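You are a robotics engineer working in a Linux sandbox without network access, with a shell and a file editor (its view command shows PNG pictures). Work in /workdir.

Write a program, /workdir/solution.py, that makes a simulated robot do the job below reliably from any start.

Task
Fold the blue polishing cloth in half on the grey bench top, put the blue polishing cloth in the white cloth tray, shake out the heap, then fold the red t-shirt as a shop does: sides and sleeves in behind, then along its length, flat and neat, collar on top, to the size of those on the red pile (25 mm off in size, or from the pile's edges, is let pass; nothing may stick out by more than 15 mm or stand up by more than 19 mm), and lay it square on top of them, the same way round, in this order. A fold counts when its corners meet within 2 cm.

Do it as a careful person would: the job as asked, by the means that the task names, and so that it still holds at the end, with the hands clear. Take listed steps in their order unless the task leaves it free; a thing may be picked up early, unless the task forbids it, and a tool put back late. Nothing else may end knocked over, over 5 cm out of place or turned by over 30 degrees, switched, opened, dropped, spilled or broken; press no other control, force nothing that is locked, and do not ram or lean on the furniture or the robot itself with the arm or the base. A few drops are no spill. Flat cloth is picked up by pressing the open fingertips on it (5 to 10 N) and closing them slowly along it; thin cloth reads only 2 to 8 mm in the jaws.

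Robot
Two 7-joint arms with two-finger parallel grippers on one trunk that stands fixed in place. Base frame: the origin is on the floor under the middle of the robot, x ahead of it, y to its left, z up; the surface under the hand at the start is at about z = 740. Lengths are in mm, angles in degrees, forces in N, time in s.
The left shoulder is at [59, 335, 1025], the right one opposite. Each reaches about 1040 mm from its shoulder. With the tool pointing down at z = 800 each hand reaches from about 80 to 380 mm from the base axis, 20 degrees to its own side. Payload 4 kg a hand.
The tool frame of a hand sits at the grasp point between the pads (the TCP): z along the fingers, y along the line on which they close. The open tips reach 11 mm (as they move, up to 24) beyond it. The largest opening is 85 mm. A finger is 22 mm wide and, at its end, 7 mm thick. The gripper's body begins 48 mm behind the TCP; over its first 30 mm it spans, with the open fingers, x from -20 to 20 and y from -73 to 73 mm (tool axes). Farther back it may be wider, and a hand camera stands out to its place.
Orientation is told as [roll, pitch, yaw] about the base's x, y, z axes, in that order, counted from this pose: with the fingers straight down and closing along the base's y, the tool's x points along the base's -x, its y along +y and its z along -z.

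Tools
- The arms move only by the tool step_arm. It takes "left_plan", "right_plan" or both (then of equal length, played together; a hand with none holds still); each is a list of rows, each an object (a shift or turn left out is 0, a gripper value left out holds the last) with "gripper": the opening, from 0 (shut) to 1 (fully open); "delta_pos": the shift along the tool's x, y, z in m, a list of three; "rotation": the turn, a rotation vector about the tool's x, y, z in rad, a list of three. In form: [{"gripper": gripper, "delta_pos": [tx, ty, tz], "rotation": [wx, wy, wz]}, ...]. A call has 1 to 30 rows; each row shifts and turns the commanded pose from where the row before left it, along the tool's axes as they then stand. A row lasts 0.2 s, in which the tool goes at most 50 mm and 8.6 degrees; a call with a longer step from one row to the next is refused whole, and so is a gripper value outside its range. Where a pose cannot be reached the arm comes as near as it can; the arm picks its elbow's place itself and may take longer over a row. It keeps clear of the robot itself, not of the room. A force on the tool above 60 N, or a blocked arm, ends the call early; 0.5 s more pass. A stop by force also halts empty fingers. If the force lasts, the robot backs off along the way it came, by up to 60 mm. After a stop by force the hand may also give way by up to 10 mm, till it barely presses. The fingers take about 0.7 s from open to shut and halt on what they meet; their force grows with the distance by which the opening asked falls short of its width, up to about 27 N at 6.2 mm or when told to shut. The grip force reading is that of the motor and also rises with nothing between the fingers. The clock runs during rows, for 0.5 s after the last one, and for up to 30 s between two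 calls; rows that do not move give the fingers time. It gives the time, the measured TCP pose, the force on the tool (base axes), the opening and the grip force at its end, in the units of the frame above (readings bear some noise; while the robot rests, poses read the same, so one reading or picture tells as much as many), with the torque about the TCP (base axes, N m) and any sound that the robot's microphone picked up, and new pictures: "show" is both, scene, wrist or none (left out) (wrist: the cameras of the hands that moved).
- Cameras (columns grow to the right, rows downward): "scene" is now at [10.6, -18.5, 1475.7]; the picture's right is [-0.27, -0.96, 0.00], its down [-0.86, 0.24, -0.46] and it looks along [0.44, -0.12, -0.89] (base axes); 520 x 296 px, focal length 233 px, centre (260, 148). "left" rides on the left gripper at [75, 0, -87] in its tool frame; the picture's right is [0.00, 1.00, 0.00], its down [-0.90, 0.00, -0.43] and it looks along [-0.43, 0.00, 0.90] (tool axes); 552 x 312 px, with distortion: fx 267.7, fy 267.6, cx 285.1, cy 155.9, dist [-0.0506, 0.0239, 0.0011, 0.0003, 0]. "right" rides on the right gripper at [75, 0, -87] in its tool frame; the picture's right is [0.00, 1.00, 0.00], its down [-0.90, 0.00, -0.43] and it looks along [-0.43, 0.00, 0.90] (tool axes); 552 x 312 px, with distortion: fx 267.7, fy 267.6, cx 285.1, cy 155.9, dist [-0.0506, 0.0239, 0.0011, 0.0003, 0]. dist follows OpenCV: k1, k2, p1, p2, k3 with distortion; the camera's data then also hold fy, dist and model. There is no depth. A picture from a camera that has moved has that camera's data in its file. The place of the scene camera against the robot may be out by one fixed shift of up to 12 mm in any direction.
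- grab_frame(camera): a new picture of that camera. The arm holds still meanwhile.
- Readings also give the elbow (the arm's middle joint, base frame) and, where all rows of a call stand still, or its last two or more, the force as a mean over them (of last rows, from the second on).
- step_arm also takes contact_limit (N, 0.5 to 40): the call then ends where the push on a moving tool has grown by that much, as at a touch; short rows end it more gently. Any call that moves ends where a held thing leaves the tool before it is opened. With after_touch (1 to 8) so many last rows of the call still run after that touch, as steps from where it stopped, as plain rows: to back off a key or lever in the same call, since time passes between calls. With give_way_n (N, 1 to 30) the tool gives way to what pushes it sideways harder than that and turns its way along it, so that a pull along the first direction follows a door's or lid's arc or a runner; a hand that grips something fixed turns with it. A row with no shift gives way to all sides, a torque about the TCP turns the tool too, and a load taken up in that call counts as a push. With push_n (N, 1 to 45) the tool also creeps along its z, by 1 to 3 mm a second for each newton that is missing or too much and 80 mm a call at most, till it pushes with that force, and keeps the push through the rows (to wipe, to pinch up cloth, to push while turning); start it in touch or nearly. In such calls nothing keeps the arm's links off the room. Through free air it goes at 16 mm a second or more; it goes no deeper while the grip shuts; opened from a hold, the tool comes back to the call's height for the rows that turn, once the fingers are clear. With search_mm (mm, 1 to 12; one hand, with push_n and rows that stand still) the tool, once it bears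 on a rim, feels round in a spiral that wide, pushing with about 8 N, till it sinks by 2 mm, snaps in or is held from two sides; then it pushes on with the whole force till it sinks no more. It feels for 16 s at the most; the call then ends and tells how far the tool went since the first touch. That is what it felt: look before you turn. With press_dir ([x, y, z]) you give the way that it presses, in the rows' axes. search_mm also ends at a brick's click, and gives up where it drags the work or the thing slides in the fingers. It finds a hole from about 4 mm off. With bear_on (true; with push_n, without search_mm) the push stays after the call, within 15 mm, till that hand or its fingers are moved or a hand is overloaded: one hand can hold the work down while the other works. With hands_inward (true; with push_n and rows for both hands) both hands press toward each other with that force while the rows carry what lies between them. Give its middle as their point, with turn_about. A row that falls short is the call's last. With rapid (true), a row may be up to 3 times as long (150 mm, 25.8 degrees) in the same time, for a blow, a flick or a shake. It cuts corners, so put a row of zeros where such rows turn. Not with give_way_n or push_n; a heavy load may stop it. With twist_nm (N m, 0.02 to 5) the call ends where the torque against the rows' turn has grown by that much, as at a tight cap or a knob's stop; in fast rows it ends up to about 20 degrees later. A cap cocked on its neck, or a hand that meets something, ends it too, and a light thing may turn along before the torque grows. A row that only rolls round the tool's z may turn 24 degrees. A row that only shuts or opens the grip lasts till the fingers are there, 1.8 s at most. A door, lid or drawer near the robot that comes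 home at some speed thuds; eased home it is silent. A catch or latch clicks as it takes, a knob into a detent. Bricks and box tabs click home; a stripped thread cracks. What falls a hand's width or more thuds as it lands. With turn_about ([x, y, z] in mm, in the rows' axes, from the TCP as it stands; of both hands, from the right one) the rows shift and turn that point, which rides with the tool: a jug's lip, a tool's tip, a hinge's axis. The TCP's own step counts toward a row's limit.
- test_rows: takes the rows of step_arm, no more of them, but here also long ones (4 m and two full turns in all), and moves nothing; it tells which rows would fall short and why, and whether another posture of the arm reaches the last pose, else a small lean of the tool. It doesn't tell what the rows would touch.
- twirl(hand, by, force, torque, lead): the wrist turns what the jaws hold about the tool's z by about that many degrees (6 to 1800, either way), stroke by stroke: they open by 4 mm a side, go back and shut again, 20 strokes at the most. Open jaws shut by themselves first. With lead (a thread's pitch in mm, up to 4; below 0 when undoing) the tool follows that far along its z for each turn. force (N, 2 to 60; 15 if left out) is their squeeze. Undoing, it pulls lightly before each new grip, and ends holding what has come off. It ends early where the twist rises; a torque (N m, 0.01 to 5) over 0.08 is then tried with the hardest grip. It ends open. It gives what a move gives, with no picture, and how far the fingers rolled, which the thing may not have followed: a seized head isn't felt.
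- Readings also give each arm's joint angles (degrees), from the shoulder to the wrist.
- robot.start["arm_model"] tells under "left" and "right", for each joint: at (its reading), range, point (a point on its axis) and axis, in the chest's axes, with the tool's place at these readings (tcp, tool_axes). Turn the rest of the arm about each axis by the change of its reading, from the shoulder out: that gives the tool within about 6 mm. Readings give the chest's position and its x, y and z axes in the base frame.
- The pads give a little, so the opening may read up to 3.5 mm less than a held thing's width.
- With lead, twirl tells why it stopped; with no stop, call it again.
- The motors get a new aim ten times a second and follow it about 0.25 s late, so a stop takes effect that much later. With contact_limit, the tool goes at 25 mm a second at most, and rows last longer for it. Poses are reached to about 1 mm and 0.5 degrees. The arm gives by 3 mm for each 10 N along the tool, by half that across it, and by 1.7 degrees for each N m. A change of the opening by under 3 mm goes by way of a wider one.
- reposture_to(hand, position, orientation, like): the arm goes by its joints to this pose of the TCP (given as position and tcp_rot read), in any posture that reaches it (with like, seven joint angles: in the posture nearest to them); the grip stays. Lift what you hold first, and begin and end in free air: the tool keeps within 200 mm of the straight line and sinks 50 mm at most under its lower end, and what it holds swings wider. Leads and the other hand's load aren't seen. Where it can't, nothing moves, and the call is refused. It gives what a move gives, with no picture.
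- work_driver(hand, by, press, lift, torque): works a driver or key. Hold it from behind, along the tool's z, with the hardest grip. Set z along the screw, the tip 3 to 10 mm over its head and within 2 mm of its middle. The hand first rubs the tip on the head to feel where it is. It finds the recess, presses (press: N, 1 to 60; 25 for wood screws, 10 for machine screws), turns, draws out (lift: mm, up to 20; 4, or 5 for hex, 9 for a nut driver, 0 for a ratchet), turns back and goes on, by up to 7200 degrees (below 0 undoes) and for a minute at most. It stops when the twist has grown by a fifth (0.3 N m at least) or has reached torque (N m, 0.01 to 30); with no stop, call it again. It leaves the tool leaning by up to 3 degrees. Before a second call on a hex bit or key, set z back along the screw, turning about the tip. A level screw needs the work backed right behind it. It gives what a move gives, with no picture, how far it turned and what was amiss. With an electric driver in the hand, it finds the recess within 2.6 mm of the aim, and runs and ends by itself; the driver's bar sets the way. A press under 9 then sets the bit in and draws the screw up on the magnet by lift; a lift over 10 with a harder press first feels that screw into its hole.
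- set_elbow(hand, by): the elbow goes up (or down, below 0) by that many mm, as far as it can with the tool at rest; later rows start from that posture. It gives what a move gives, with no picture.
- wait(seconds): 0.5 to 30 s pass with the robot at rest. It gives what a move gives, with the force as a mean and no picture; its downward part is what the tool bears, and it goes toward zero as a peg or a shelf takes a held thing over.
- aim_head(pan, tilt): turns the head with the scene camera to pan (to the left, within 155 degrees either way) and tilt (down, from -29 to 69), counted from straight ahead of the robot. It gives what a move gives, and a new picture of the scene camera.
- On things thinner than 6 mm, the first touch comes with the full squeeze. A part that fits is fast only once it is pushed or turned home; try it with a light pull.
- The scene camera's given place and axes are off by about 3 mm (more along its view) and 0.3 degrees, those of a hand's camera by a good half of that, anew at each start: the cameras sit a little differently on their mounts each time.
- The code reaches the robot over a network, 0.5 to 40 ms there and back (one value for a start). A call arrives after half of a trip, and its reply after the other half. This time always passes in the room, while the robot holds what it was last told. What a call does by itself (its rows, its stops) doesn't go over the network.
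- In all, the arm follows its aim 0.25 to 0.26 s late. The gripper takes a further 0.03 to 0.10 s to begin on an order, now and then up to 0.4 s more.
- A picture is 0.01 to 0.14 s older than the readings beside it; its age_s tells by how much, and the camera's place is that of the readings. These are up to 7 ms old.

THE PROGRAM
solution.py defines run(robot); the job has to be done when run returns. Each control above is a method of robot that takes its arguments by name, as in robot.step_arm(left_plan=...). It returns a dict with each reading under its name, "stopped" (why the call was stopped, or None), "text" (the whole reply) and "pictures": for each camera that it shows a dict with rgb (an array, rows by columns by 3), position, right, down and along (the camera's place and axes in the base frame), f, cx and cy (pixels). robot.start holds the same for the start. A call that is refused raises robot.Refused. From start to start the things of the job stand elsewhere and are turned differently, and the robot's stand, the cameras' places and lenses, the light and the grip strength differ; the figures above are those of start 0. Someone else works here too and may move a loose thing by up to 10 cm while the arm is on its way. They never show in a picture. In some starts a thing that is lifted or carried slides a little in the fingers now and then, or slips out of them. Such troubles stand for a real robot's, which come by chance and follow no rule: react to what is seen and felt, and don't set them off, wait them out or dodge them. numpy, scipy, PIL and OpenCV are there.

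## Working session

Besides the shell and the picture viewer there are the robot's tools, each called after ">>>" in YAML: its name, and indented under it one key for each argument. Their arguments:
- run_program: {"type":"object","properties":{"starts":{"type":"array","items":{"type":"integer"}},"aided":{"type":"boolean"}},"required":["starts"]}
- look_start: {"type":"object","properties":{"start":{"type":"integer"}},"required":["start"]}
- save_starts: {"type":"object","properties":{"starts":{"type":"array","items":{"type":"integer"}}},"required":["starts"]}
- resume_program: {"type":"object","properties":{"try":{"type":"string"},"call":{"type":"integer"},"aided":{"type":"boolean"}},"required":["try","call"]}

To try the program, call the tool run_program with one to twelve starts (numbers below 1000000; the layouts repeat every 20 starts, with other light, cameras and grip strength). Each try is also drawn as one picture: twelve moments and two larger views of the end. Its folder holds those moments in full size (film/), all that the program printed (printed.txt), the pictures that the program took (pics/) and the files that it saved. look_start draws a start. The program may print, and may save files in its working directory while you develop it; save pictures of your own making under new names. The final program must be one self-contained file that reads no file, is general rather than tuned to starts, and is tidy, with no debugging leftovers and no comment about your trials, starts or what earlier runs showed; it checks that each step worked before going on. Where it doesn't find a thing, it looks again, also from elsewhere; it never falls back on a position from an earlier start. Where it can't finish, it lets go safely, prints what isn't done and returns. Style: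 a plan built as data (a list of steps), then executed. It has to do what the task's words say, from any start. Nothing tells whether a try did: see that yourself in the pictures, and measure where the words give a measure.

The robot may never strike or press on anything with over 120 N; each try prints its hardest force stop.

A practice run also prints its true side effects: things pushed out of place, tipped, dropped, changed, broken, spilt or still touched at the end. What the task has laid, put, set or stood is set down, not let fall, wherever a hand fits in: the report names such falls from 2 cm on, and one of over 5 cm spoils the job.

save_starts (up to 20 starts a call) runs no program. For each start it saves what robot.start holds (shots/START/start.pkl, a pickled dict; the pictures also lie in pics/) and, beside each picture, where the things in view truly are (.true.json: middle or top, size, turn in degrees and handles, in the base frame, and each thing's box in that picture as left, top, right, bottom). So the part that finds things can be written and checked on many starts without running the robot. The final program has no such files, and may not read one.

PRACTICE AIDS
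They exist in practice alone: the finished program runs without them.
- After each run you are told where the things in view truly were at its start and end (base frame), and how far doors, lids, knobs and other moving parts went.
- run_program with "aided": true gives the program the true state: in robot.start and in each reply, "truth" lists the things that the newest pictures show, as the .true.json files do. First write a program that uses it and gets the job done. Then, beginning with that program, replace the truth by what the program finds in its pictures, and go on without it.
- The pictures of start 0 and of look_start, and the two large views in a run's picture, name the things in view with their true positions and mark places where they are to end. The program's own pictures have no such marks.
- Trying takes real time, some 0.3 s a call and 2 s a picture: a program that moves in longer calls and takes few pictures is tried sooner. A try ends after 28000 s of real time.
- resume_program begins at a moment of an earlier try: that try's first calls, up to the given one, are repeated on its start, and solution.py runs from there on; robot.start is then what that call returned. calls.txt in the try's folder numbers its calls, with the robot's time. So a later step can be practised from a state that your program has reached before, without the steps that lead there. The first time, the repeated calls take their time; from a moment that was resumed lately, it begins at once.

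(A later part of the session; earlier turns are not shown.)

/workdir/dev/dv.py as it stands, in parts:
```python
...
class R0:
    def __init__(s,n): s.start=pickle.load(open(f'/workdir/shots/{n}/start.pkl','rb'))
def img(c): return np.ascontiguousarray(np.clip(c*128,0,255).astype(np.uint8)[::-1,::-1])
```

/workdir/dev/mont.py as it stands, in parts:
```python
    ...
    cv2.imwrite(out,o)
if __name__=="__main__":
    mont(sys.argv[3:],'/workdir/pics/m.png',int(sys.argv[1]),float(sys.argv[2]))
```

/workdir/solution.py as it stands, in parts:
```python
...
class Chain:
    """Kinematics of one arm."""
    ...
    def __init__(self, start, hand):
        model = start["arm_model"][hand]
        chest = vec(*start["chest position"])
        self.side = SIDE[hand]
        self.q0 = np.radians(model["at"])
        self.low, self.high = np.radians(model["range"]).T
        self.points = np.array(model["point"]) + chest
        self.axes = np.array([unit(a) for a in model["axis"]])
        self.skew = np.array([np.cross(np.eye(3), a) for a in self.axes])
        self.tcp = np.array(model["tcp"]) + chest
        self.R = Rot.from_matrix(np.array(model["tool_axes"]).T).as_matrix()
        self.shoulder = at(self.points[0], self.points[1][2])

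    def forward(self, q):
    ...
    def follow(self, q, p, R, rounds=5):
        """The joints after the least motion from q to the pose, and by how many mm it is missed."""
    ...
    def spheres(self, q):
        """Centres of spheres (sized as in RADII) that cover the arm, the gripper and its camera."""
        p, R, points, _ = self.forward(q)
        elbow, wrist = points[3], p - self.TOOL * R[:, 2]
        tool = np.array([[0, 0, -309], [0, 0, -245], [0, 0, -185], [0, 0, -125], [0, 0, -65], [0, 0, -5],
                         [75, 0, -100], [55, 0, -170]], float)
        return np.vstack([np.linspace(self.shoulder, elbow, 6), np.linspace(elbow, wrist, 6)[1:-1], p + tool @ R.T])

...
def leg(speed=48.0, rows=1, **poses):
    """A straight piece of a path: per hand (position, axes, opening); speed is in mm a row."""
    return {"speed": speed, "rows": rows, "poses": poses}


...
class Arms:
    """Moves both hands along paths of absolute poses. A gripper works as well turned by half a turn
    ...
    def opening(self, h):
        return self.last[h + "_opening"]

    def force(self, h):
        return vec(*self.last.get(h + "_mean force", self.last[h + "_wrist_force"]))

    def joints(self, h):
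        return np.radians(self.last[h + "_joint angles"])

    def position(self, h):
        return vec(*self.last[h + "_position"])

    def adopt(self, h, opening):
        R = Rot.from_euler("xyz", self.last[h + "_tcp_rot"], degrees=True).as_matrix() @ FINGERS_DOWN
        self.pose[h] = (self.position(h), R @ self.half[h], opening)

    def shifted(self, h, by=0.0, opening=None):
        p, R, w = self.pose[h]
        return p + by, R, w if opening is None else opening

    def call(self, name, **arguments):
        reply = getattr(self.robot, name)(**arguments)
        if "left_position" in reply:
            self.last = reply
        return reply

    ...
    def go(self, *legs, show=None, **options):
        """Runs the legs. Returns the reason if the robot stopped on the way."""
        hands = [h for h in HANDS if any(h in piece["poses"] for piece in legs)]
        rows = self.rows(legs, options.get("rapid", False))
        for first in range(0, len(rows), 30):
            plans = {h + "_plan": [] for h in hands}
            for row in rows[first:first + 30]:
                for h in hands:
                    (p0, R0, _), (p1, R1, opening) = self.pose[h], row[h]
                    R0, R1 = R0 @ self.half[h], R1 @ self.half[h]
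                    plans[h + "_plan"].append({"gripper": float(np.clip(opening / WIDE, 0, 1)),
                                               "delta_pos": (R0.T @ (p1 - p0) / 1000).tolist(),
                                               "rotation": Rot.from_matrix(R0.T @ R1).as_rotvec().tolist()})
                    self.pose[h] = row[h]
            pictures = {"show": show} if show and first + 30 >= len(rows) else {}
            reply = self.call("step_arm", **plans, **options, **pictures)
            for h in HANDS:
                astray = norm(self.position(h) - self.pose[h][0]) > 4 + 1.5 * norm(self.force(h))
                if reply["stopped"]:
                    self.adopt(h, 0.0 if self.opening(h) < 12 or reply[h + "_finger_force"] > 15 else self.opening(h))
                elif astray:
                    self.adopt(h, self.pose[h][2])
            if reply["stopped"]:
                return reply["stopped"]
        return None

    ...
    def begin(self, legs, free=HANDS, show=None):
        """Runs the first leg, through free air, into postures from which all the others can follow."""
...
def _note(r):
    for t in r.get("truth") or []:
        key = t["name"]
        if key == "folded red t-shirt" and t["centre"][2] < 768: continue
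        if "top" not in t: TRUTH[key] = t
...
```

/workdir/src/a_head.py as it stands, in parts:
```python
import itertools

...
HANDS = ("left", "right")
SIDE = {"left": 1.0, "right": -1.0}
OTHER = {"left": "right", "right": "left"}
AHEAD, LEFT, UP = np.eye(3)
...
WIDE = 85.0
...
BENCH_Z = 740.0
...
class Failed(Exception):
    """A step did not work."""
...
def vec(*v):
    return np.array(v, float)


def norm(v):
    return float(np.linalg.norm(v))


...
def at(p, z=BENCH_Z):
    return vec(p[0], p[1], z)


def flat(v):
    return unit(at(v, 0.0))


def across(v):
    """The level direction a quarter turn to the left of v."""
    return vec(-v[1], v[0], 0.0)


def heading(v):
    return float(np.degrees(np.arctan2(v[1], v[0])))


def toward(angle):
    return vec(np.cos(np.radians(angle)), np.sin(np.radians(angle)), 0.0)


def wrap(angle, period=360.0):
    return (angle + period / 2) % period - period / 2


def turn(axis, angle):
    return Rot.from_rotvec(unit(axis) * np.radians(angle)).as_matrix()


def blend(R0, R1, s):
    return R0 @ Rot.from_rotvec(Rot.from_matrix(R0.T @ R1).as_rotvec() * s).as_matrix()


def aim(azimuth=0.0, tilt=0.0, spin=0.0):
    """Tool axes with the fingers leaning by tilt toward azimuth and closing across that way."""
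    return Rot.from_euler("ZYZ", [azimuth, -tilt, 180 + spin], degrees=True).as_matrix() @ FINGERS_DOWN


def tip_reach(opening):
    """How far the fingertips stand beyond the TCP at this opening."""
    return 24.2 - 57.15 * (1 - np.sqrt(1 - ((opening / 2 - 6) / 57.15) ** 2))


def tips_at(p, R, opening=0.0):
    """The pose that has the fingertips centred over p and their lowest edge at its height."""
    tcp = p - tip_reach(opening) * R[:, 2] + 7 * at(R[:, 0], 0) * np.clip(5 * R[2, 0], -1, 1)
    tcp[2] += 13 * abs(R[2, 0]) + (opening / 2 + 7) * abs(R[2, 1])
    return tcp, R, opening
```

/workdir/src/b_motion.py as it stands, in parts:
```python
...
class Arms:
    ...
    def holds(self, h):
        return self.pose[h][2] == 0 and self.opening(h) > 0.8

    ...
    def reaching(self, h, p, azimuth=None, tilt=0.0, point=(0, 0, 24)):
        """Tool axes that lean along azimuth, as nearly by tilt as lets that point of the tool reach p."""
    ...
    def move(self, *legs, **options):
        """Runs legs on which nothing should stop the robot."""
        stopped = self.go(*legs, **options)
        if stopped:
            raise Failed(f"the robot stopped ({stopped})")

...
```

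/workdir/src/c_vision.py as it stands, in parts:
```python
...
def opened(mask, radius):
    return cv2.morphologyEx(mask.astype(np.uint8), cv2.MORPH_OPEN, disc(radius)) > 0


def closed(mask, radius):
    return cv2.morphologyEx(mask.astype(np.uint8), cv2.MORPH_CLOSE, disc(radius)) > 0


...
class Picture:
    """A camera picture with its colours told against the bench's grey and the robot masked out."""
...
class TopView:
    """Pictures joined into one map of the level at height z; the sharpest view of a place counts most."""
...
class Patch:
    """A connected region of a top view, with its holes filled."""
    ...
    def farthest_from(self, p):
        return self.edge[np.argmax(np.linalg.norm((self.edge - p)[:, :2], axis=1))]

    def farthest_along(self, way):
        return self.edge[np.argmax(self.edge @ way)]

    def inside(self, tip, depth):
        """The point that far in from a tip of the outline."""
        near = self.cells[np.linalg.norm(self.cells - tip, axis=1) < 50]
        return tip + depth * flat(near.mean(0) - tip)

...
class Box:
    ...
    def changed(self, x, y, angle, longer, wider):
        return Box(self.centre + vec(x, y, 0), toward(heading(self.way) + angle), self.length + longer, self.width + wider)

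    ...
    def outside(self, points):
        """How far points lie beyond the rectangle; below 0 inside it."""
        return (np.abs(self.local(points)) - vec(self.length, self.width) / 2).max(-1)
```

View /workdir/pics/m.png

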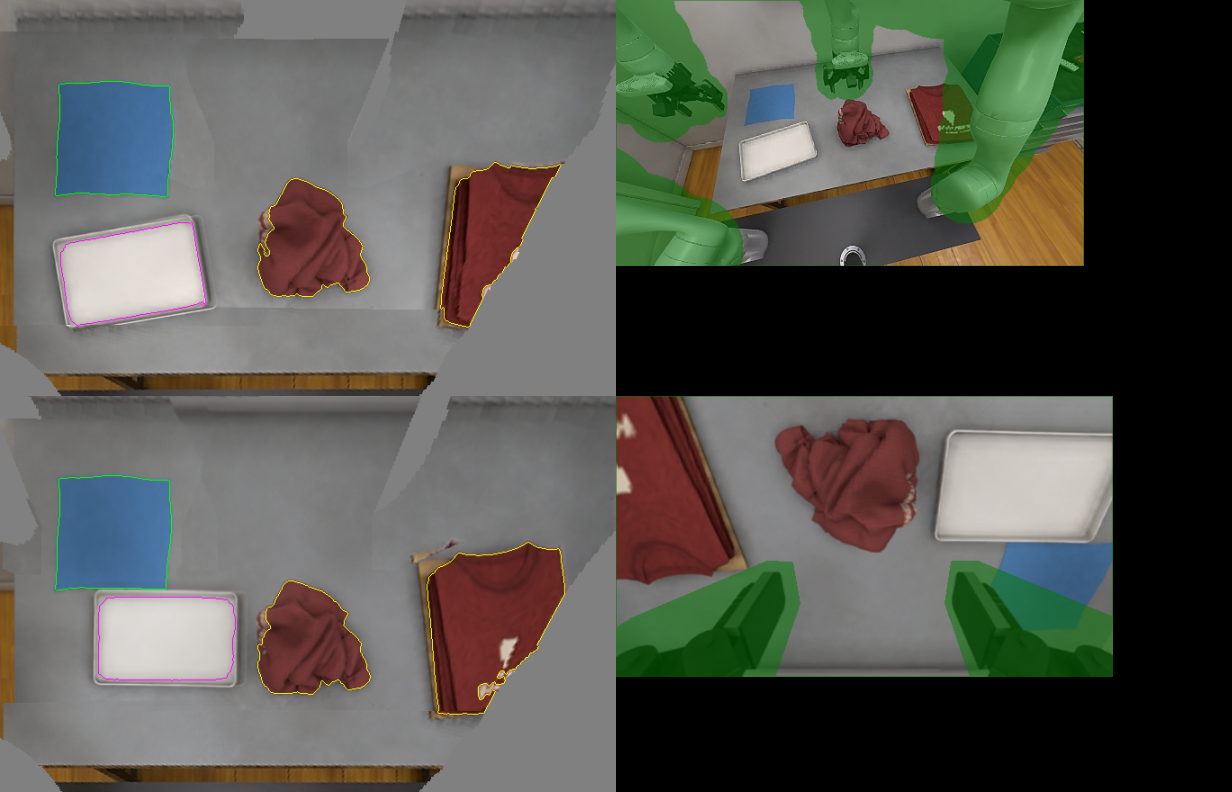

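```bash
cd /workdir && sed -i 's/^import itertools$/import itertools\nfrom collections import namedtuple/' src/a_head.py && cat > src/d_skills.py <<'E'


# ---------------------------------------------------------------- handling

CAMERA_PLACE = vec(75, 0, -87)
CAMERA_AIM = 15.0
Grip = namedtuple("Grip", "p R opening slide", defaults=(0.0,))


class Hands(Arms):
    """Looking, and taking up, laying and letting go of cloth."""

    def snap(self, *cameras):
        return [Picture(self.call("grab_frame", camera=c)["pictures"][c], self, c) for c in cameras]

    def view_pose(self, h, p, distance, azimuth=None, slant=0.0):
        """The pose that has p in the middle of what the hand's camera sees past the fingers."""
        point = CAMERA_PLACE + distance * (turn(LEFT, -CAMERA_AIM) @ UP)
        R = self.reaching(h, p, azimuth, CAMERA_AIM + slant, point)
        return p - R @ point, R, WIDE

    def look(self, **poses):
        self.begin([leg(**poses)], self.HALVES[:1])
        return self.snap(*poses)

    def gripping(self, h, p, closing, tilt=0.0):
        """Tool axes at p whose fingers close along a given level line."""
        out = heading(p - self.chain[h].shoulder)
        return self.reaching(h, p, out + wrap(heading(closing) + 90 - out, 180), tilt)

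    def holding(self, h, p, tilt, azimuth=None):
        return tips_at(p, self.reaching(h, p, azimuth, tilt))

    @staticmethod
    def approach(grips):
        return [leg(**{h: tips_at(g.p + 70 * UP - 80 * g.R[:, 2], g.R, WIDE) for h, g in grips.items()}),
                leg(35, **{h: tips_at(g.p + 14 * UP, g.R, g.opening) for h, g in grips.items()}),
                leg(7, **{h: tips_at(g.p, g.R, g.opening) for h, g in grips.items()})]

    def pinch(self, grips, then, unmoved=None, force=7.0):
        """Presses the open fingertips on cloth and shuts them along it. The legs in then are to follow."""
        legs = self.approach(grips)
        self.begin(legs + then)
        if unmoved and not unmoved(self.snap(*grips), [g.p for g in grips.values()]):
            raise Failed("the cloth is no longer where it was seen")
        self.move(*legs[1:])
        for _ in range(6):
            lack = {h: force - self.force(h)[2] for h in grips}
            if max(map(abs, lack.values())) < 2:
                break
            self.move(leg(**{h: self.shifted(h, -np.clip(0.6 * lack[h], -6, 4) * UP) for h in grips}))
        steps = np.linspace(1, 0, int(min(g.opening for g in grips.values()) / 6) + 1)[1:]
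        legs = [leg(**{h: self.shifted(h, (tip_reach(g.opening) - tip_reach(g.opening * s)) * g.R[:, 2]
                                       + (1 - s) * (g.slide + 0.2 * UP), g.opening * s) for h, g in grips.items()})
                for s in steps]
        self.move(*legs, legs[-1])
        self.expect_held(grips)

    def expect_held(self, hands):
        for h in hands:
            if not self.holds(h):
                raise Failed(f"the {h} hand holds nothing")

    def carry(self, *legs, **options):
        self.move(*legs, **options)
        self.expect_held(legs[0]["poses"])

    def release(self, ways, opening=30.0):
        """Opens the hands and draws each off the cloth along its way."""
        poses = {h: (self.tips(h), self.pose[h][1]) for h in ways}

        def away(distance, height):
            return {h: tips_at(p + distance * ways[h] + height * UP, R, opening) for h, (p, R) in poses.items()}

        self.go(leg(rows=2, **away(0, 0.5)), leg(12, **away(20, 12)), leg(25, **away(25, 55)), leg(**away(25, 150)))

    def let_go(self):
        """Sets down whatever is held and takes the hands clear."""
        for _ in range(3):
            full = [h for h in HANDS if self.holds(h) and self.tips(h)[2] > BENCH_Z + 70]
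            places = {h: np.clip(self.tips(h), (380, -250, 0), (720, 400, BENCH_Z + 60)) for h in full}
            if not full or not self.go(leg(**{h: self.holding(h, p, 10) for h, p in places.items()})):
                break
        self.go(leg(rows=3, **{h: self.shifted(h, UP, 50.0) for h in HANDS}))
        self.go(leg(**{h: self.shifted(h, max(1, BENCH_Z + 200 - self.pose[h][0][2]) * UP) for h in HANDS}))
E
cat > src/e_job.py <<'E'


# ---------------------------------------------------------------- the job

TRAY_LENGTH, TRAY_WIDTH, TRAY_FLOOR_Z = 320.0, 200.0, 744.0
PILE_Z = 784.0
WORK_Y = 75.0


def still_there(patch, colour, tolerance=6.0):
    """A check on fresh pictures that the outline of a patch has not moved."""
    def check(pictures, points):
        view = TopView(pictures, patch.centre[2])
        near = view.seen & np.any([np.linalg.norm((GRID - p)[..., :2], axis=-1) < 110 for p in points], 0)
        return not opened(near & (getattr(view, colour) ^ patch.solid), tolerance).any()
    return check


class Bench(Hands):
    """Finds the things on the bench."""

    def __init__(self, robot):
        super().__init__(robot)
        self.pile = None
        self.tray = None
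        self.tray_home = None

    def watching(self, h):
        return self.view_pose(h, vec(530, WORK_Y + 200 * SIDE[h], BENCH_Z), 610, -90 * SIDE[h], 10)

    def overview(self):
        return self.look(**{h: self.watching(h) for h in HANDS}) + self.snap("scene")

    def close_up(self, h, p, distance, azimuth=None):
        other = OTHER[h]
        self.begin([leg(**{h: self.view_pose(h, p, distance, azimuth), other: self.watching(other)})], self.HALVES[:1])
        return self.snap(h)

    def search(self, what, finder, pictures=None):
        """What finder makes of the pictures; if nothing, it looks again from other places."""
        looks = [self.overview,
                 lambda: self.close_up("right", vec(600, -520, BENCH_Z), 620, 0) + self.snap("left", "scene"),
                 lambda: self.close_up("left", vec(620, 200, BENCH_Z), 620, 0) + self.snap("right", "scene")]
        for look in ([lambda: pictures] if pictures else []) + looks:
            found = finder(look())
            if found is not None:
                return found
        raise Failed(f"the {what} is not to be seen")

    def find_pile(self):
        def finder(pictures):
            view = TopView(pictures, PILE_Z)
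            patches = [p for p in view.patches(closed(view.red, 8), 45000) if p.area < 130000]
            if self.pile:
                patches = [p for p in patches if norm(p.centre - self.pile.centre) < 160]
            return (max(patches, key=lambda p: (view.light[p.mask] > 1.1).sum()), view) if patches else None

        centre = self.pile.centre if self.pile else self.search("pile", finder)[0].centre
        patch, view = self.search("pile", finder, self.close_up("right", centre + 15 * AHEAD, 540, 0))
        printed = GRID[patch.mask & (view.light > 1.1)]
        self.pile = patch.box(flat(patch.centre - printed.mean(0)) if len(printed) else AHEAD)

    def find_tray(self, pictures=None):
        def finder(pictures):
            view = TopView(pictures, TRAY_FLOOR_Z)
            found = []
            for level in np.arange(1.1, 1.6, 0.05):
                for patch in view.patches(closed(view.light > level, 4) & ON_BENCH, 9000)[:3]:
                    hull = np.zeros(patch.mask.shape, np.uint8)
                    cv2.fillConvexPoly(hull, cv2.convexHull(cv2.findNonZero(patch.mask.astype(np.uint8))), 1)
                    whole = Patch(hull > 0, TRAY_FLOOR_Z)
                    box = whole.box(LEFT)
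                    if box.length < box.width:
                        box = Box(box.centre, across(box.way), box.width, box.length)
                    found.append((abs(box.length - TRAY_LENGTH + 16) + abs(box.width - TRAY_WIDTH + 16)
                                  + 4 * np.abs(box.outside(whole.edge)).mean(), box))
            error, box = min(found, key=lambda f: f[0], default=(np.inf, None))
            return box if error < 55 else None

        self.tray = self.search("tray", finder, pictures)
        return self.tray

    def find_cloth(self, pictures=None, z=BENCH_Z + 2):
        def finder(pictures):
            view = TopView(pictures, z)
            return next(iter(view.patches(view.blue & ON_BENCH, 6000)), None)

        return self.search("blue cloth", finder, pictures)

    def find_shirt(self, pictures=None, z=BENCH_Z + 4):
        def finder(pictures):
            self.view = TopView(pictures, z)
            shadow = self.pile.changed(20, -40, 0, 90, 130)
            return next(iter(self.view.patches(self.view.red & (shadow.outside(GRID) > 0), 12000)), None)

        return self.search("red t-shirt", finder, pictures)
E
cat > src/f_cloth.py <<'E'


class ClothJob(Bench):
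    """The polishing cloth and its tray."""

    @staticmethod
    def laying(grips, ends, way, length, drag, clearance=25.0):
        """Legs that lift cloth till it hangs and lay it, moving along way, with the grips ending at ends."""
        top = max(p[2] for p, _ in ends.values()) + length + clearance
        start = {h: (p - (length + drag) * way, blend(grips[h].R, R, 0.7)) for h, (p, R) in ends.items()}
        return [leg(30, **{h: tips_at(at(g.p + g.slide, top), g.R) for h, g in grips.items()}),
                leg(30, **{h: tips_at(at(p, top), R) for h, (p, R) in start.items()}),
                leg(10, 3, **{h: tips_at(p + (length + 4) * UP, R) for h, (p, R) in start.items()}),
                leg(20, **{h: tips_at(p + 4 * UP, R) for h, (p, R) in ends.items()})]

    def fold_cloth(self):
        cloth = self.find_cloth()
        cloth = self.find_cloth(self.close_up("left", cloth.centre, 420, 0))
        box = cloth.box()
        corners = [cloth.farthest_along(a * box.way + b * across(box.way)) for b in (1, -1) for a in (1, -1)]
        middles = {"left": (corners[0] + corners[1]) / 2, "right": (corners[2] + corners[3]) / 2}
        line = flat(middles["left"] - middles["right"])
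        points = {h: at(p) - 20 * SIDE[h] * line for h, p in middles.items()}
        grips = {h: Grip(p, self.reaching(h, p, heading(line)), V["w1"]) for h, p in points.items()}
        half = norm(points["left"] - points["right"]) / 2
        rim = max(self.tray.point(a * TRAY_LENGTH / 2, b * TRAY_WIDTH / 2)[0] for a in (1, -1) for b in (1, -1))
        middle = vec(max(600, rim + 65), 130, BENCH_Z)
        ends = {h: (middle + SIDE[h] * half * LEFT, turn(LEFT, -V["roll"]) @ aim(90, 15 - 15 * SIDE[h])) for h in HANDS}
        legs = self.laying(grips, ends, -AHEAD, box.length / 2 - V["w1"] / 2, 30)
        self.pinch(grips, legs, still_there(cloth, "blue"), V["force"])
        self.carry(legs[0])
        self.snap("left")
        self.carry(*legs[1:])
        self.snap("left")
        self.release({h: -AHEAD for h in HANDS}, 20)
        self.cloth = self.find_cloth(self.close_up("left", middle + 60 * AHEAD, 300, 0))

    def stow_cloth(self):
        cloth = self.cloth
        box = cloth.box()
        tray = self.find_tray(self.close_up("left", self.tray.centre, 420, 0))
        way = -across(tray.way)
        w = V["w2"]
        points = {h: at(box.point(V["end"] * (box.length / 2 - V["depth"]), SIDE[h] * (box.width / 2 - V["inset"]))) for h in HANDS}
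        grips = {h: Grip(p, self.gripping(h, p, across(box.way)), w, -SIDE[h] * w / 2 * across(box.way)) for h, p in points.items()}
        half = box.width / 2 - V["inset"] - w / 2
        places = {h: tray.point(SIDE[h] * half, box.length / 2 - V["depth"]) for h in HANDS}
        ends = {h: (p, self.reaching(h, p, heading(way), 25)) for h, p in places.items()}
        legs = self.laying(grips, ends, -way, box.length - V["depth"], 8, 45)
        self.pinch(grips, legs, still_there(cloth, "blue"), 8)
        self.carry(legs[0])
        self.snap("left")
        self.carry(*legs[1:])
        self.snap("left")
        self.release({h: 0 * way for h in HANDS}, w)
        self.cloth = self.find_cloth(self.close_up("left", tray.centre, 360, 0), TRAY_FLOOR_Z + 3)

    def slide_tray(self, places, tilt):
        """Takes the tray by the rim at its right end and slides it through these places."""
        def holding(box, opening=0.0, height=0.0):
            return tips_at(at(box.point(3 - TRAY_LENGTH / 2, 0), TRAY_FLOOR_Z + 5 + height), aim(heading(box.way) - 90, tilt), opening)

        tray = self.tray
        legs = [leg(right=holding(tray, 30, 130), left=self.watching("left")), leg(30, right=holding(tray, 30, 25)),
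                leg(12, right=holding(tray, 30))]
        slide = [leg(35, right=holding(box)) for box in places]
        self.begin(legs + slide)
        self.move(*legs[1:], leg(rows=3, right=holding(tray)))
        self.expect_held(["right"])
        self.carry(*slide)
        self.release({"right": 0 * UP}, 26)
        self.find_tray(self.close_up("right", places[-1].centre, 400))

    def park_tray(self):
        self.tray_home = self.find_tray(self.close_up("right", self.tray.centre, 400))
        def place(x, y):
            return Box(vec(x, y, TRAY_FLOOR_Z), LEFT, TRAY_LENGTH, TRAY_WIDTH)
        self.slide_tray([place(730, 190)], 14)
        self.slide_tray([place(800, 140), place(875, -100), place(875, -570)], 40)
E
cat > src/g_shirt.py <<'E'


class ShirtJob(ClothJob):
    """The t-shirt."""

    def shake(self, hands, by, times=2):
        swings = [leg(75, **{h: self.shifted(h, s * by) for h in hands}) for s in [1, -1] * times + [0]]
        self.carry(*swings, rapid=True)

    def draw_out(self, shirt, tip):
        """Hangs the shirt from a tip, shakes it and lays it out lengthwise. Returns where that tip ends."""
        p = at(shirt.inside(tip, 18))
        R = self.reaching("left", p)
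        top, end = vec(570, 420, BENCH_Z + 830), vec(570, -280, BENCH_Z + 10)
        legs = [leg(left=tips_at(p + 200 * UP, R)),
                leg(left=self.holding("left", at((p + top) / 2, BENCH_Z + 620), 60)),
                leg(left=self.holding("left", top, 80, -15)),
                leg(left=self.holding("left", top - 75 * UP, 70, -20)),
                leg(left=self.holding("left", end + 45 * UP, 25)),
                leg(left=self.holding("left", end, 25))]
        self.pinch({"left": Grip(p, R, 50)}, legs)
        self.carry(*legs[:3])
        self.shake(["left"], 70 * LEFT)
        self.carry(leg(rows=4, **legs[3]["poses"]), *legs[4:])
        self.release({"left": -LEFT}, 50)
        return end

    def throw(self, points, span, drop, middle_y, near_x):
        """Hangs the shirt from two points, draws them apart, and swings it out to lay it toward the robot."""
        grips = {h: Grip(at(p), self.reaching(h, at(p)), 44) for h, p in points.items()}
        middle, half = at(points["left"] + points["right"], 2 * BENCH_Z) / 2, at(points["left"] - points["right"], 0) / 2
        angle, slack = wrap(heading(half) - 90), min(norm(half), span / 2 - 60)
        top = vec(520, middle_y, BENCH_Z + drop + 35)

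        def both(centre, offset, tilt, speed=48.0):
            return leg(speed, **{h: self.holding(h, centre + SIDE[h] * offset, tilt) for h in HANDS})

        def laying(width):
            swing = [(590, 0), (665, 0), (735, -5), (750, -70), (740, -145)]
            run = min(drop - 90, 740 - near_x)
            return ([both(vec(x, middle_y, top[2] + dz), width * LEFT, 62, 150) for x, dz in swing],
                    [both(vec(740 - run / 2, middle_y, top[2] - 145 - run / 2), width * LEFT, 45),
                     both(vec(740 - run, middle_y, BENCH_Z + 8), width * LEFT, 30)])

        lift = [both(middle + (top - middle) * s, toward(90 + angle * (1 - s)) * (norm(half) + (slack - norm(half)) * s), 62 * s)
                for s in (0.25, 0.5, 0.75, 1.0)]
        apart = both(top, (span / 2 + 40) * LEFT, 62, 5)
        self.pinch(grips, lift + [apart] + sum(laying(span / 2), []))
        self.carry(*lift)
        self.go(apart, contact_limit=V["pull"])
        self.expect_held(HANDS)
        width = norm(self.tips("left") - self.tips("right")) / 2 - 3
        log("width", 2 * width)
        self.shake(HANDS, 50 * AHEAD, 1)
        self.carry({**both(top, width * LEFT, 62), "rows": 8})
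        self.snap("scene")
        swing, lay = laying(width)
        self.carry(*swing, rapid=True)
        self.snap("scene")
        self.carry(*lay)
        ends = {h: self.tips(h) for h in HANDS}
        self.release({h: 0.5 * SIDE[h] * LEFT - 0.5 * AHEAD for h in HANDS}, 44)
        return ends

    def shake_out(self):
        shirt = self.find_shirt()
        end = shirt.centre
        for i in range(4):
            end = self.draw_out(shirt, shirt.farthest_from(end))
            shirt = self.find_shirt()
            length = norm(shirt.farthest_from(end) - end)
            log("RESULT length", i, length)
            if i and length > 690:
                break
        tips = {"left": shirt.farthest_from(end)}
        tips["right"] = shirt.farthest_from(tips["left"])
        ends = self.throw({h: shirt.inside(p, 16) for h, p in tips.items()}, 720, 470, WORK_Y, 330)
        shirt = self.find_shirt()
        apex = shirt.farthest_along(AHEAD)
        log("RESULT apex", apex - (ends["left"] + ends["right"]) / 2)
        hem = "left" if apex[1] > WORK_Y else "right"
        tips = {hem: shirt.farthest_along(SIDE[hem] * LEFT - 0.4 * AHEAD), OTHER[hem]: apex}
        ends = self.throw({h: shirt.inside(p, 16) for h, p in tips.items()}, 560, 630, WORK_Y, 300)
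        shirt = self.find_shirt()
        tips = {OTHER[hem]: shirt.farthest_along(SIDE[hem] * LEFT - AHEAD), hem: shirt.farthest_along(SIDE[hem] * LEFT + 0.7 * AHEAD)}
        ends = self.throw({h: shirt.inside(p, 18) for h, p in tips.items()}, 450, 640, 20, 300)
        shirt = self.find_shirt()
E
cat > dev/dbg.py <<'E'


# ================================================================ development aids
import os, re, time, pickle, traceback
np.set_printoptions(precision=0, suppress=True, linewidth=200)
_T0 = time.time()
TRUTH = {}
_N = [0]
def log(*a):
    with open("log.txt", "a") as f: print(*[round(x, 1) if isinstance(x, float) else x for x in a], file=f)
def start_no():
    m = re.search(r"start(\d+)", os.getcwd())
    return int(m.group(1)) if m else 0
def _s(x): return str(np.round(np.array(x)).astype(int).tolist()).replace(" ", "")
def _note(r):
    for t in r.get("truth") or []:
        key = t["name"]
        if "top" in t or key == "folded red t-shirt" and t["centre"][2] < 768: continue
        old, TRUTH[key] = TRUTH.get(key), t
        k = "own_corners" if "own_corners" in t else "centre"
        if old is None or np.abs(np.array(old[k]) - t[k]).max() > 2.5:
            C = np.array(t[k])
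            if "blue" in key: log("   T blue gap", _s(C[0] - C[3]), _s(C[1] - C[2]), "c", _s(t["centre"]), "top", t["top_z"])
            elif key == "red t-shirt": log("   T shirt", _s(C), "neck", _s(t["neck"]), "top", t["top_z"], "open", t["lies_open"])
            elif any(w in key for w in ("tray", "shirt")): log("   T", key, _s(C), t.get("yaw"), t.get("size"))
_call = Arms.call
def _logged(self, name, **kw):
    who = [f.name for f in traceback.extract_stack()[:-1] if f.name not in ("go", "move", "run", "<module>", "<lambda>", "look") and f.name[0] != "_"][-2:]
    try:
        r = _call(self, name, **kw)
    except Exception as e:
        log("REFUSED", name, who, e)
        raise
    _N[0] += 1
    if name != "grab_frame":
        hands = [h for h in HANDS if h + "_plan" in kw or kw.get("hand") == h]
        n = max([len(kw.get(h + "_plan", [])) for h in HANDS])
        extra = [l for l in r["text"].split("\n") if not l.startswith(("left_", "right_", "t:", "chest", "head", "pictures", "stops so far")) and "allow a turn" not in l]
        log(f"[{_N[0]} {time.time()-_T0:.0f}s t={r.get('t')}] {'/'.join(who)} {name if name != 'step_arm' else n}",
            *[f"| {h[0]} {_s(r[h+'_position'])} F{[round(v,1) for v in self.force(h).tolist()]} o{r[h+'_opening']} j{_s(r[h+'_joint angles'])}".replace(", ", ",") for h in hands],
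            *["\n    ! " + l.replace("hand out of reach, approached as far as the arm can", "short").replace("(1 is at the shoulder)", "") for l in extra])
    _note(r)
    return r
Arms.call = _logged
_init = Arms.__init__
def _init2(self, robot):
    if "arm_model" not in robot.start:
        robot.start["arm_model"] = pickle.load(open("/workdir/shots/0/start.pkl", "rb"))["arm_model"]
    _note(robot.start)
    _init(self, robot)
Arms.__init__ = _init2
_begin0 = Arms.begin
def _begin(self, *a, **k):
    c = _begin0(self, *a, **k)
    if c > 25: log("   plan cost", round(c, 1))
    return c
Arms.begin = _begin
_search0 = Bench.search
def _search(self, what, finder, pictures=None):
    def _finder(pictures):
        z = {"pile": PILE_Z}.get(what, 744)
        name = f"v{_N[0]:03d}_{what.split()[-1].split('-')[-1]}"
        cv2.imwrite(name + ".jpg", np.clip(TopView(pictures, z).colour * 140, 0, 255).astype(np.uint8)[::-1, ::-1, ::-1], [cv2.IMWRITE_JPEG_QUALITY, 97])
        found = finder(pictures)
        b = found if isinstance(found, Box) else None if found is None else (found[0] if isinstance(found, tuple) else found).box()
        log("   see", name, *([_s(b.centre), round(heading(b.way), 1), round(b.length), round(b.width)] if b else ["NOTHING"]))
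        return found
    return _search0(self, what, _finder, pictures)
Bench.search = _search
E
cat > dev/e5.py <<'E'

_v = start_no() % 20
V = dict(w1=[24, 36, 30][_v % 3], force=[7, 10][_v // 3 % 2], roll=[45, 20][_v // 6 % 2],
         w2=[30, 40][_v // 6 % 2], end=[-1, -1, -1, 1][_v % 4], depth=[8, 16, 8, 16][_v % 4], inset=[24, 24, 8, 24][_v % 4], pull=[2.0, 3.0][_v % 2])

def run(robot):
    j = ShirtJob(robot)
    log(V)
    j.call("aim_head", pan=-5, tilt=50)
    for step in (j.find_pile, j.find_tray, j.fold_cloth, j.stow_cloth, j.park_tray, j.shake_out):
        for attempt in range(2):
            log("STEP", step.__name__)
            try:
                step()
                break
            except Failed as e:
                log("RESULT FAILED", step.__name__, e)
                j.let_go()
                if time.time() - _T0 > 1200: return
E
cat > dev/fake.py <<'E'
"""Kinematic stand-in for the robot with flat drawn pictures, for dry runs."""
import pickle, json, numpy as np, cv2, traceback
from scipy.spatial.transform import Rotation as Rot
T=np.array([(-235,0),(235,0),(235,420),(280,400),(340,550),(235,620),(80,660),(0,640),(-80,660),(-235,620),(-340,550),(-280,400),(-235,420)],float)
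def rect(c,a,l,w):
    u=np.array([np.cos(np.radians(a)),np.sin(np.radians(a))]); v=np.array([-u[1],u[0]])
    return np.array([c[:2]+u*l/2*i+v*w/2*j for i,j in((1,1),(1,-1),(-1,-1),(-1,1))])
def place(P,a,b,A,B,side):
    u=(b-a)/np.linalg.norm(b-a); U=(B-A)/np.linalg.norm(B-A)
    v=np.array([-u[1],u[0]]); v*=np.sign((T.mean(0)-a)@v); W=np.array([-U[1],U[0]]); W*=np.sign(W@side)
    return (A+B)/2+np.outer((P-(a+b)/2)@u,U)+np.outer((P-(a+b)/2)@v,W)
PR=rect(np.array([0,400.]),0,130,90)
class Fake:
    class Refused(Exception): pass
    def __init__(self, S, n=0):
        self.S=S; self.n=n
        self.start=pickle.load(open(f'/workdir/shots/{n}/start.pkl','rb'))
        self.c={h:S.Chain(self.start,h) for h in S.HANDS}
        self.q={h:self.c[h].q0.copy() for h in S.HANDS}
        self.cmd={h:self.c[h].forward(self.q[h])[:2] for h in S.HANDS}
        self.o={h:85.0 for h in S.HANDS}; self.t=0; self.pics=self.start['pictures']
        tr=[t for t in json.load(open(f'/workdir/shots/{n}/pics/000_scene.true.json'))['things'] if 'tray' in t['name'] and 'centre' in t][0]
        pc,pa=[((480,-560),0),((510,-605),-19),((450,-525),19),((520,-600),15)][n%4]; pc=np.array(pc,float)
        self.P=dict(tray=rect(np.array(tr['centre']),tr['yaw'],304,184),pile=rect(pc,pa,330,280),pp=rect(pc-90*S.toward(pa)[:2],pa,80,120),
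            blue=np.array([(594,419),(589,169),(842,162),(846,412)],float),shirt=np.array([(370,-60),(600,-120),(500,-250),(380,-280)],float))
        self.throws=0
    def released(self,hands):
        S=self.S; names=[f.name for f in traceback.extract_stack()]
        tip={h:(self.cmd[h][0]+24*self.cmd[h][1][:,2])[:2] for h in S.HANDS}; L,R=tip['left'],tip['right']; X=np.array([1.,0])
        a=S.heading(L-R)-90
        if 'let_go' in names: return
        if 'fold_cloth' in names or 'stow_cloth' in names: self.P['blue']=rect((L+R)/2+52*S.toward(a)[:2],a,125,250)
        elif 'slide_tray' in names:
            y=self.cmd['right'][1][:2,1]; y=y*np.sign(y[1]); self.P['tray']=rect(R+157*y,S.heading(y),304,184)
            self.P['blue']=rect(R+157*y,S.heading(y),250,125)
        elif 'draw_out' in names: self.P['shirt']=L+np.array([(0,-15),(110,400),(0,740),(-110,400)]); self.throws=0; self.P.pop('print',0)
        elif 'throw' in names:
            self.throws+=1; s=1 if self.n%2 else -1
            if self.throws==1: self.P['shirt']=np.array([L,R,(L+R)/2+(440,80*s)])
            else:
                args=(T[1],T[4],*((L,R) if s>0 else (R,L)),X) if self.throws==2 else (T[0],T[1],L,R,X)
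                self.P['shirt']=place(T,*args); self.P['print']=place(PR,*args)
        elif hasattr(S,'fake_released'): S.fake_released(self,names,L,R)
    def reply(self,text=''):
        r=dict(self.start); r['text']=text or 't:'; r['t']=round(self.t,1); r['pictures']={}
        for h in self.S.HANDS:
            p,R,_,_=self.c[h].forward(self.q[h])
            r[h+'_position']=p.round(1).tolist(); r[h+'_tcp_rot']=Rot.from_matrix(R@self.S.FINGERS_DOWN).as_euler('xyz',degrees=True).tolist()
            r[h+'_joint angles']=np.degrees(self.q[h]).tolist(); r[h+'_opening']=round(max(3.0,self.o[h]),1)
            d=self.S.tips_at(self.S.at(p),R,self.o[h])[0][2]-p[2]
            r[h+'_wrist_force']=[0,0,max(0,(d+3)*1.4)]
        return r
    def step_arm(self,left_plan=None,right_plan=None,rapid=False,**k):
        text=[]; plans={h:p for h,p in (('left',left_plan),('right',right_plan)) if p}
        n=max(map(len,plans.values())); worst={h:0 for h in plans}; gap=1e9; fast=0
        for i in range(n):
            opening=[h for h in plans if self.o[h]==0 and plans[h][i]['gripper']>0]
            if opening: self.released(opening)
            for h,plan in plans.items():
                row=plan[i]; p,R=self.cmd[h]
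                assert np.linalg.norm(row['delta_pos'])<=0.05*(3 if rapid else 1)+1e-9 and np.degrees(np.linalg.norm(row['rotation']))<=8.6*(3 if rapid else 1)
                self.cmd[h]=(p+R@np.array(row['delta_pos'])*1000,R@Rot.from_rotvec(row['rotation']).as_matrix())
                q=self.q[h]; self.q[h],m=self.c[h].follow(self.q[h],*self.cmd[h],10); worst[h]=max(worst[h],m); self.o[h]=row['gripper']*85
                fast=max(fast,np.degrees(np.abs(q-self.q[h]).max()))
            a,b=(self.c[h].spheres(self.q[h]) for h in self.S.HANDS); Rr=self.S.Chain.RADII
            gap=min(gap,(np.linalg.norm(a[:,None]-b,axis=-1)-Rr[:,None]-Rr).min())
        text=[f'MISS {h} {m:.0f}' for h,m in worst.items() if m>3]+([f'GAP {gap:.0f}'] if gap<25 else [])+([f'FAST {fast:.0f}'] if fast>13 else [])
        self.t+=n*.2+.5
        return self.reply('\n'.join(text))
    def reposture_to(self,hand,position,orientation,like):
        self.t+=np.abs(np.degrees(self.q[hand])-like).max()/20
        self.q[hand]=np.radians(like); self.cmd[hand]=self.c[hand].forward(self.q[hand])[:2]
        return self.reply()
    def aim_head(self,**k): return self.reply()
    def grab_frame(self,camera):
        d=dict(self.pics[camera]); d['dist']=None
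        if camera!='scene':
            p,R=self.c[camera].forward(self.q[camera])[:2]
            d.update(position=p+R@[75,0,-87],right=R@[0,1,0],down=R@[-.9026,0,-.4305],along=R@[-.4305,0,.9026])
        tex=np.full((1200,1800,3),130,np.uint8)
        for k,c in dict(tray=(220,220,220),pile=(120,45,42),pp=(220,210,190),blue=(70,120,160),shirt=(120,45,42),print=(220,210,190)).items():
            if k in self.P: cv2.fillPoly(tex,[np.round(self.P[k][:,::-1]+(1000,0)).astype(np.int32)],c)
        K=np.array([[d['f'],0,d['cx']],[0,d['f'],d['cy']],[0,0,1]]); A=np.array([d['right'],d['down'],d['along']])
        H=K@A@np.c_[[0,1,0],[1,0,0],np.array([0,-1000,743])-d['position']]
        d['rgb']=cv2.warpPerspective(tex,H,d['rgb'].shape[1::-1],borderValue=(130,130,130))
        return {'pictures':{camera:d},'text':'','stopped':None}
    def wait(self,seconds): self.t+=seconds; return self.reply()
if __name__=='__main__':
    import sys,os,importlib.util,shutil
    n=int(sys.argv[1]); d=f'/tmp/fake_start{n}'; shutil.rmtree(d,ignore_errors=True); os.makedirs(d); os.chdir(d)
    sp=importlib.util.spec_from_file_location('S','/workdir/solution.py'); S=importlib.util.module_from_spec(sp); sp.loader.exec_module(S)
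    S.run(Fake(S,n%20))
E
cat src/*.py dev/dbg.py dev/e5.py > solution.py && time python dev/fake.py 0; grep -v '^\[' /tmp/fake_start0/log.txt; grep -B1 '!' /tmp/fake_start0/log.txt | cut -c1-230 | head -40; tail -2 /tmp/fake_start0/log.txt
```

```text
{'w1': 24, 'force': 7, 'roll': 45, 'w2': 30, 'end': -1, 'depth': 8, 'inset': 24, 'pull': 2.0}
STEP find_pile
    ! MISS left 42
    ! MISS left 87
RESULT FAILED find_pile a hand cannot get to its place
    ! MISS left 85
    ! MISS left 85
STEP find_pile
    ! MISS left 125
    ! MISS left 177
RESULT FAILED find_pile a hand cannot get to its place
    ! MISS left 181
    ! MISS left 188
STEP find_tray
    ! MISS left 258
    ! MISS left 310
RESULT FAILED find_tray a hand cannot get to its place
    ! MISS left 318
    ! MISS left 330
STEP find_tray
    ! MISS left 330 
    ! FAST 14
    ! MISS left 291 
    ! FAST 15
RESULT FAILED find_tray a hand cannot get to its place
    ! MISS left 246
    ! MISS left 237
STEP fold_cloth
    ! MISS left 333 
    ! FAST 24
    ! MISS left 320 
    ! FAST 19
RESULT FAILED fold_cloth a hand cannot get to its place
    ! MISS left 237
    ! MISS left 248
STEP fold_cloth
    ! MISS left 344 
    ! FAST 20
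    ! MISS left 296 
    ! FAST 15
RESULT FAILED fold_cloth a hand cannot get to its place
    ! MISS left 211
    ! MISS left 202
STEP stow_cloth
[3 0s t=6.0] overview/begin 12 | l [559,417,1231] F[0.0,0.0,0.0] o85.0 j[-28,34,-10,30,-21,117,98] 
    ! MISS left 42
[4 0s t=6.7] overview/begin 1 | l [562,417,1235] F[0.0,0.0,0.0] o85.0 j[-29,35,-16,29,-18,117,96] | r [530,-262,1230] F[0.0,0.0,0.0] o85.0 j[-22,28,-32,45,-11,108,80] 
    ! MISS left 87
--
[5 0s t=7.8] let_go 3 | l [559,413,1237] F[0.0,0.0,0.0] o50.0 j[-32,36,-29,28,-10,117,93] | r [530,-262,1231] F[0.0,0.0,0.0] o50.0 j[-22,28,-32,45,-11,108,80] 
    ! MISS left 85
[6 0s t=8.5] let_go 1 | l [561,412,1239] F[0.0,0.0,0.0] o50.0 j[-33,37,-32,27,-9,117,92] | r [530,-262,1232] F[0.0,0.0,0.0] o50.0 j[-22,28,-32,44,-11,108,79] 
    ! MISS left 85
--
[7 0s t=9.2] overview/begin 1 | l [560,415,1239] F[0.0,0.0,0.0] o85.0 j[-34,37,-35,27,-6,117,91] | r [530,-262,1230] F[0.0,0.0,0.0] o85.0 j[-22,28,-32,45,-11,108,80] 
    ! MISS left 125
[8 0s t=9.9] overview/begin 1 | l [565,418,1245] F[0.0,0.0,0.0] o85.0 j[-34,38,-38,25,-4,117,90] | r [530,-262,1230] F[0.0,0.0,0.0] o85.0 j[-22,28,-32,45,-11,108,80] 
    ! MISS left 177
--
[9 0s t=11.0] let_go 3 | l [568,414,1250] F[0.0,0.0,0.0] o50.0 j[-35,39,-44,24,0,117,88] | r [530,-262,1231] F[0.0,0.0,0.0] o50.0 j[-22,28,-32,45,-11,108,80] 
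    ! MISS left 181
[10 0s t=11.7] let_go 1 | l [573,414,1254] F[0.0,0.0,0.0] o50.0 j[-35,39,-45,23,0,117,88] | r [530,-262,1232] F[0.0,0.0,0.0] o50.0 j[-22,28,-32,44,-11,108,79] 
    ! MISS left 188
--
[11 0s t=12.6] overview/begin 2 | l [573,429,1261] F[0.0,0.0,0.0] o85.0 j[-35,38,-45,22,2,117,90] | r [530,-262,1230] F[0.0,0.0,0.0] o85.0 j[-22,28,-32,45,-11,108,80] 
    ! MISS left 258
[12 0s t=13.5] overview/begin 2 | l [555,423,1263] F[0.0,0.0,0.0] o85.0 j[-38,37,-48,25,1,117,87] | r [530,-262,1230] F[0.0,0.0,0.0] o85.0 j[-22,28,-32,45,-11,108,80] 
    ! MISS left 310
--
[13 0s t=14.6] let_go 3 | l [560,421,1271] F[0.0,0.0,0.0] o50.0 j[-38,38,-50,23,2,117,85] | r [530,-262,1231] F[0.0,0.0,0.0] o50.0 j[-22,28,-32,45,-11,108,80] 
    ! MISS left 318
[14 0s t=15.3] let_go 1 | l [567,424,1282] F[0.0,0.0,0.0] o50.0 j[-38,38,-51,21,2,117,85] | r [530,-262,1232] F[0.0,0.0,0.0] o50.0 j[-22,28,-32,44,-11,108,79] 
    ! MISS left 330
--
[15 0s t=16.2] overview/begin 2 | l [490,432,1199] F[0.0,0.0,0.0] o85.0 j[-39,32,-43,43,6,117,100] | r [530,-262,1230] F[0.0,0.0,0.0] o85.0 j[-22,28,-32,45,-11,108,80] 
    ! MISS left 330 
    ! FAST 14
[16 0s t=17.1] overview/begin 2 | l [500,373,1203] F[0.0,0.0,0.0] o85.0 j[-42,39,-52,43,-6,117,75] | r [530,-262,1230] F[0.0,0.0,0.0] o85.0 j[-22,28,-32,45,-11,108,80] 
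    ! MISS left 291 
    ! FAST 15
--
[17 0s t=18.2] let_go 3 | l [480,339,1224] F[0.0,0.0,0.0] o50.0 j[-47,45,-74,45,-2,117,58] | r [530,-262,1231] F[0.0,0.0,0.0] o50.0 j[-22,28,-32,45,-11,108,80] 
    ! MISS left 246
[18 0s t=18.9] let_go 1 | l [478,332,1233] F[0.0,0.0,0.0] o50.0 j[-47,47,-79,45,-1,117,53] | r [530,-262,1232] F[0.0,0.0,0.0] o50.0 j[-22,28,-32,44,-11,108,79] 
    ! MISS left 202
STEP stow_clothTraceback (most recent call last):
  File "/workdir/dev/fake.py", line 92, in <module>
    S.run(Fake(S,n%20))
    ~~~~~^^^^^^^^^^^^^^
  File "/workdir/solution.py", line 984, in run
    step()
    ~~~~^^
  File "/workdir/solution.py", line 774, in stow_cloth
    cloth = self.cloth
            ^^^^^^^^^^
AttributeError: 'ShirtJob' object has no attribute 'cloth'

real	0m1.566s
user	0m1.401s
sys	0m0.153s
```

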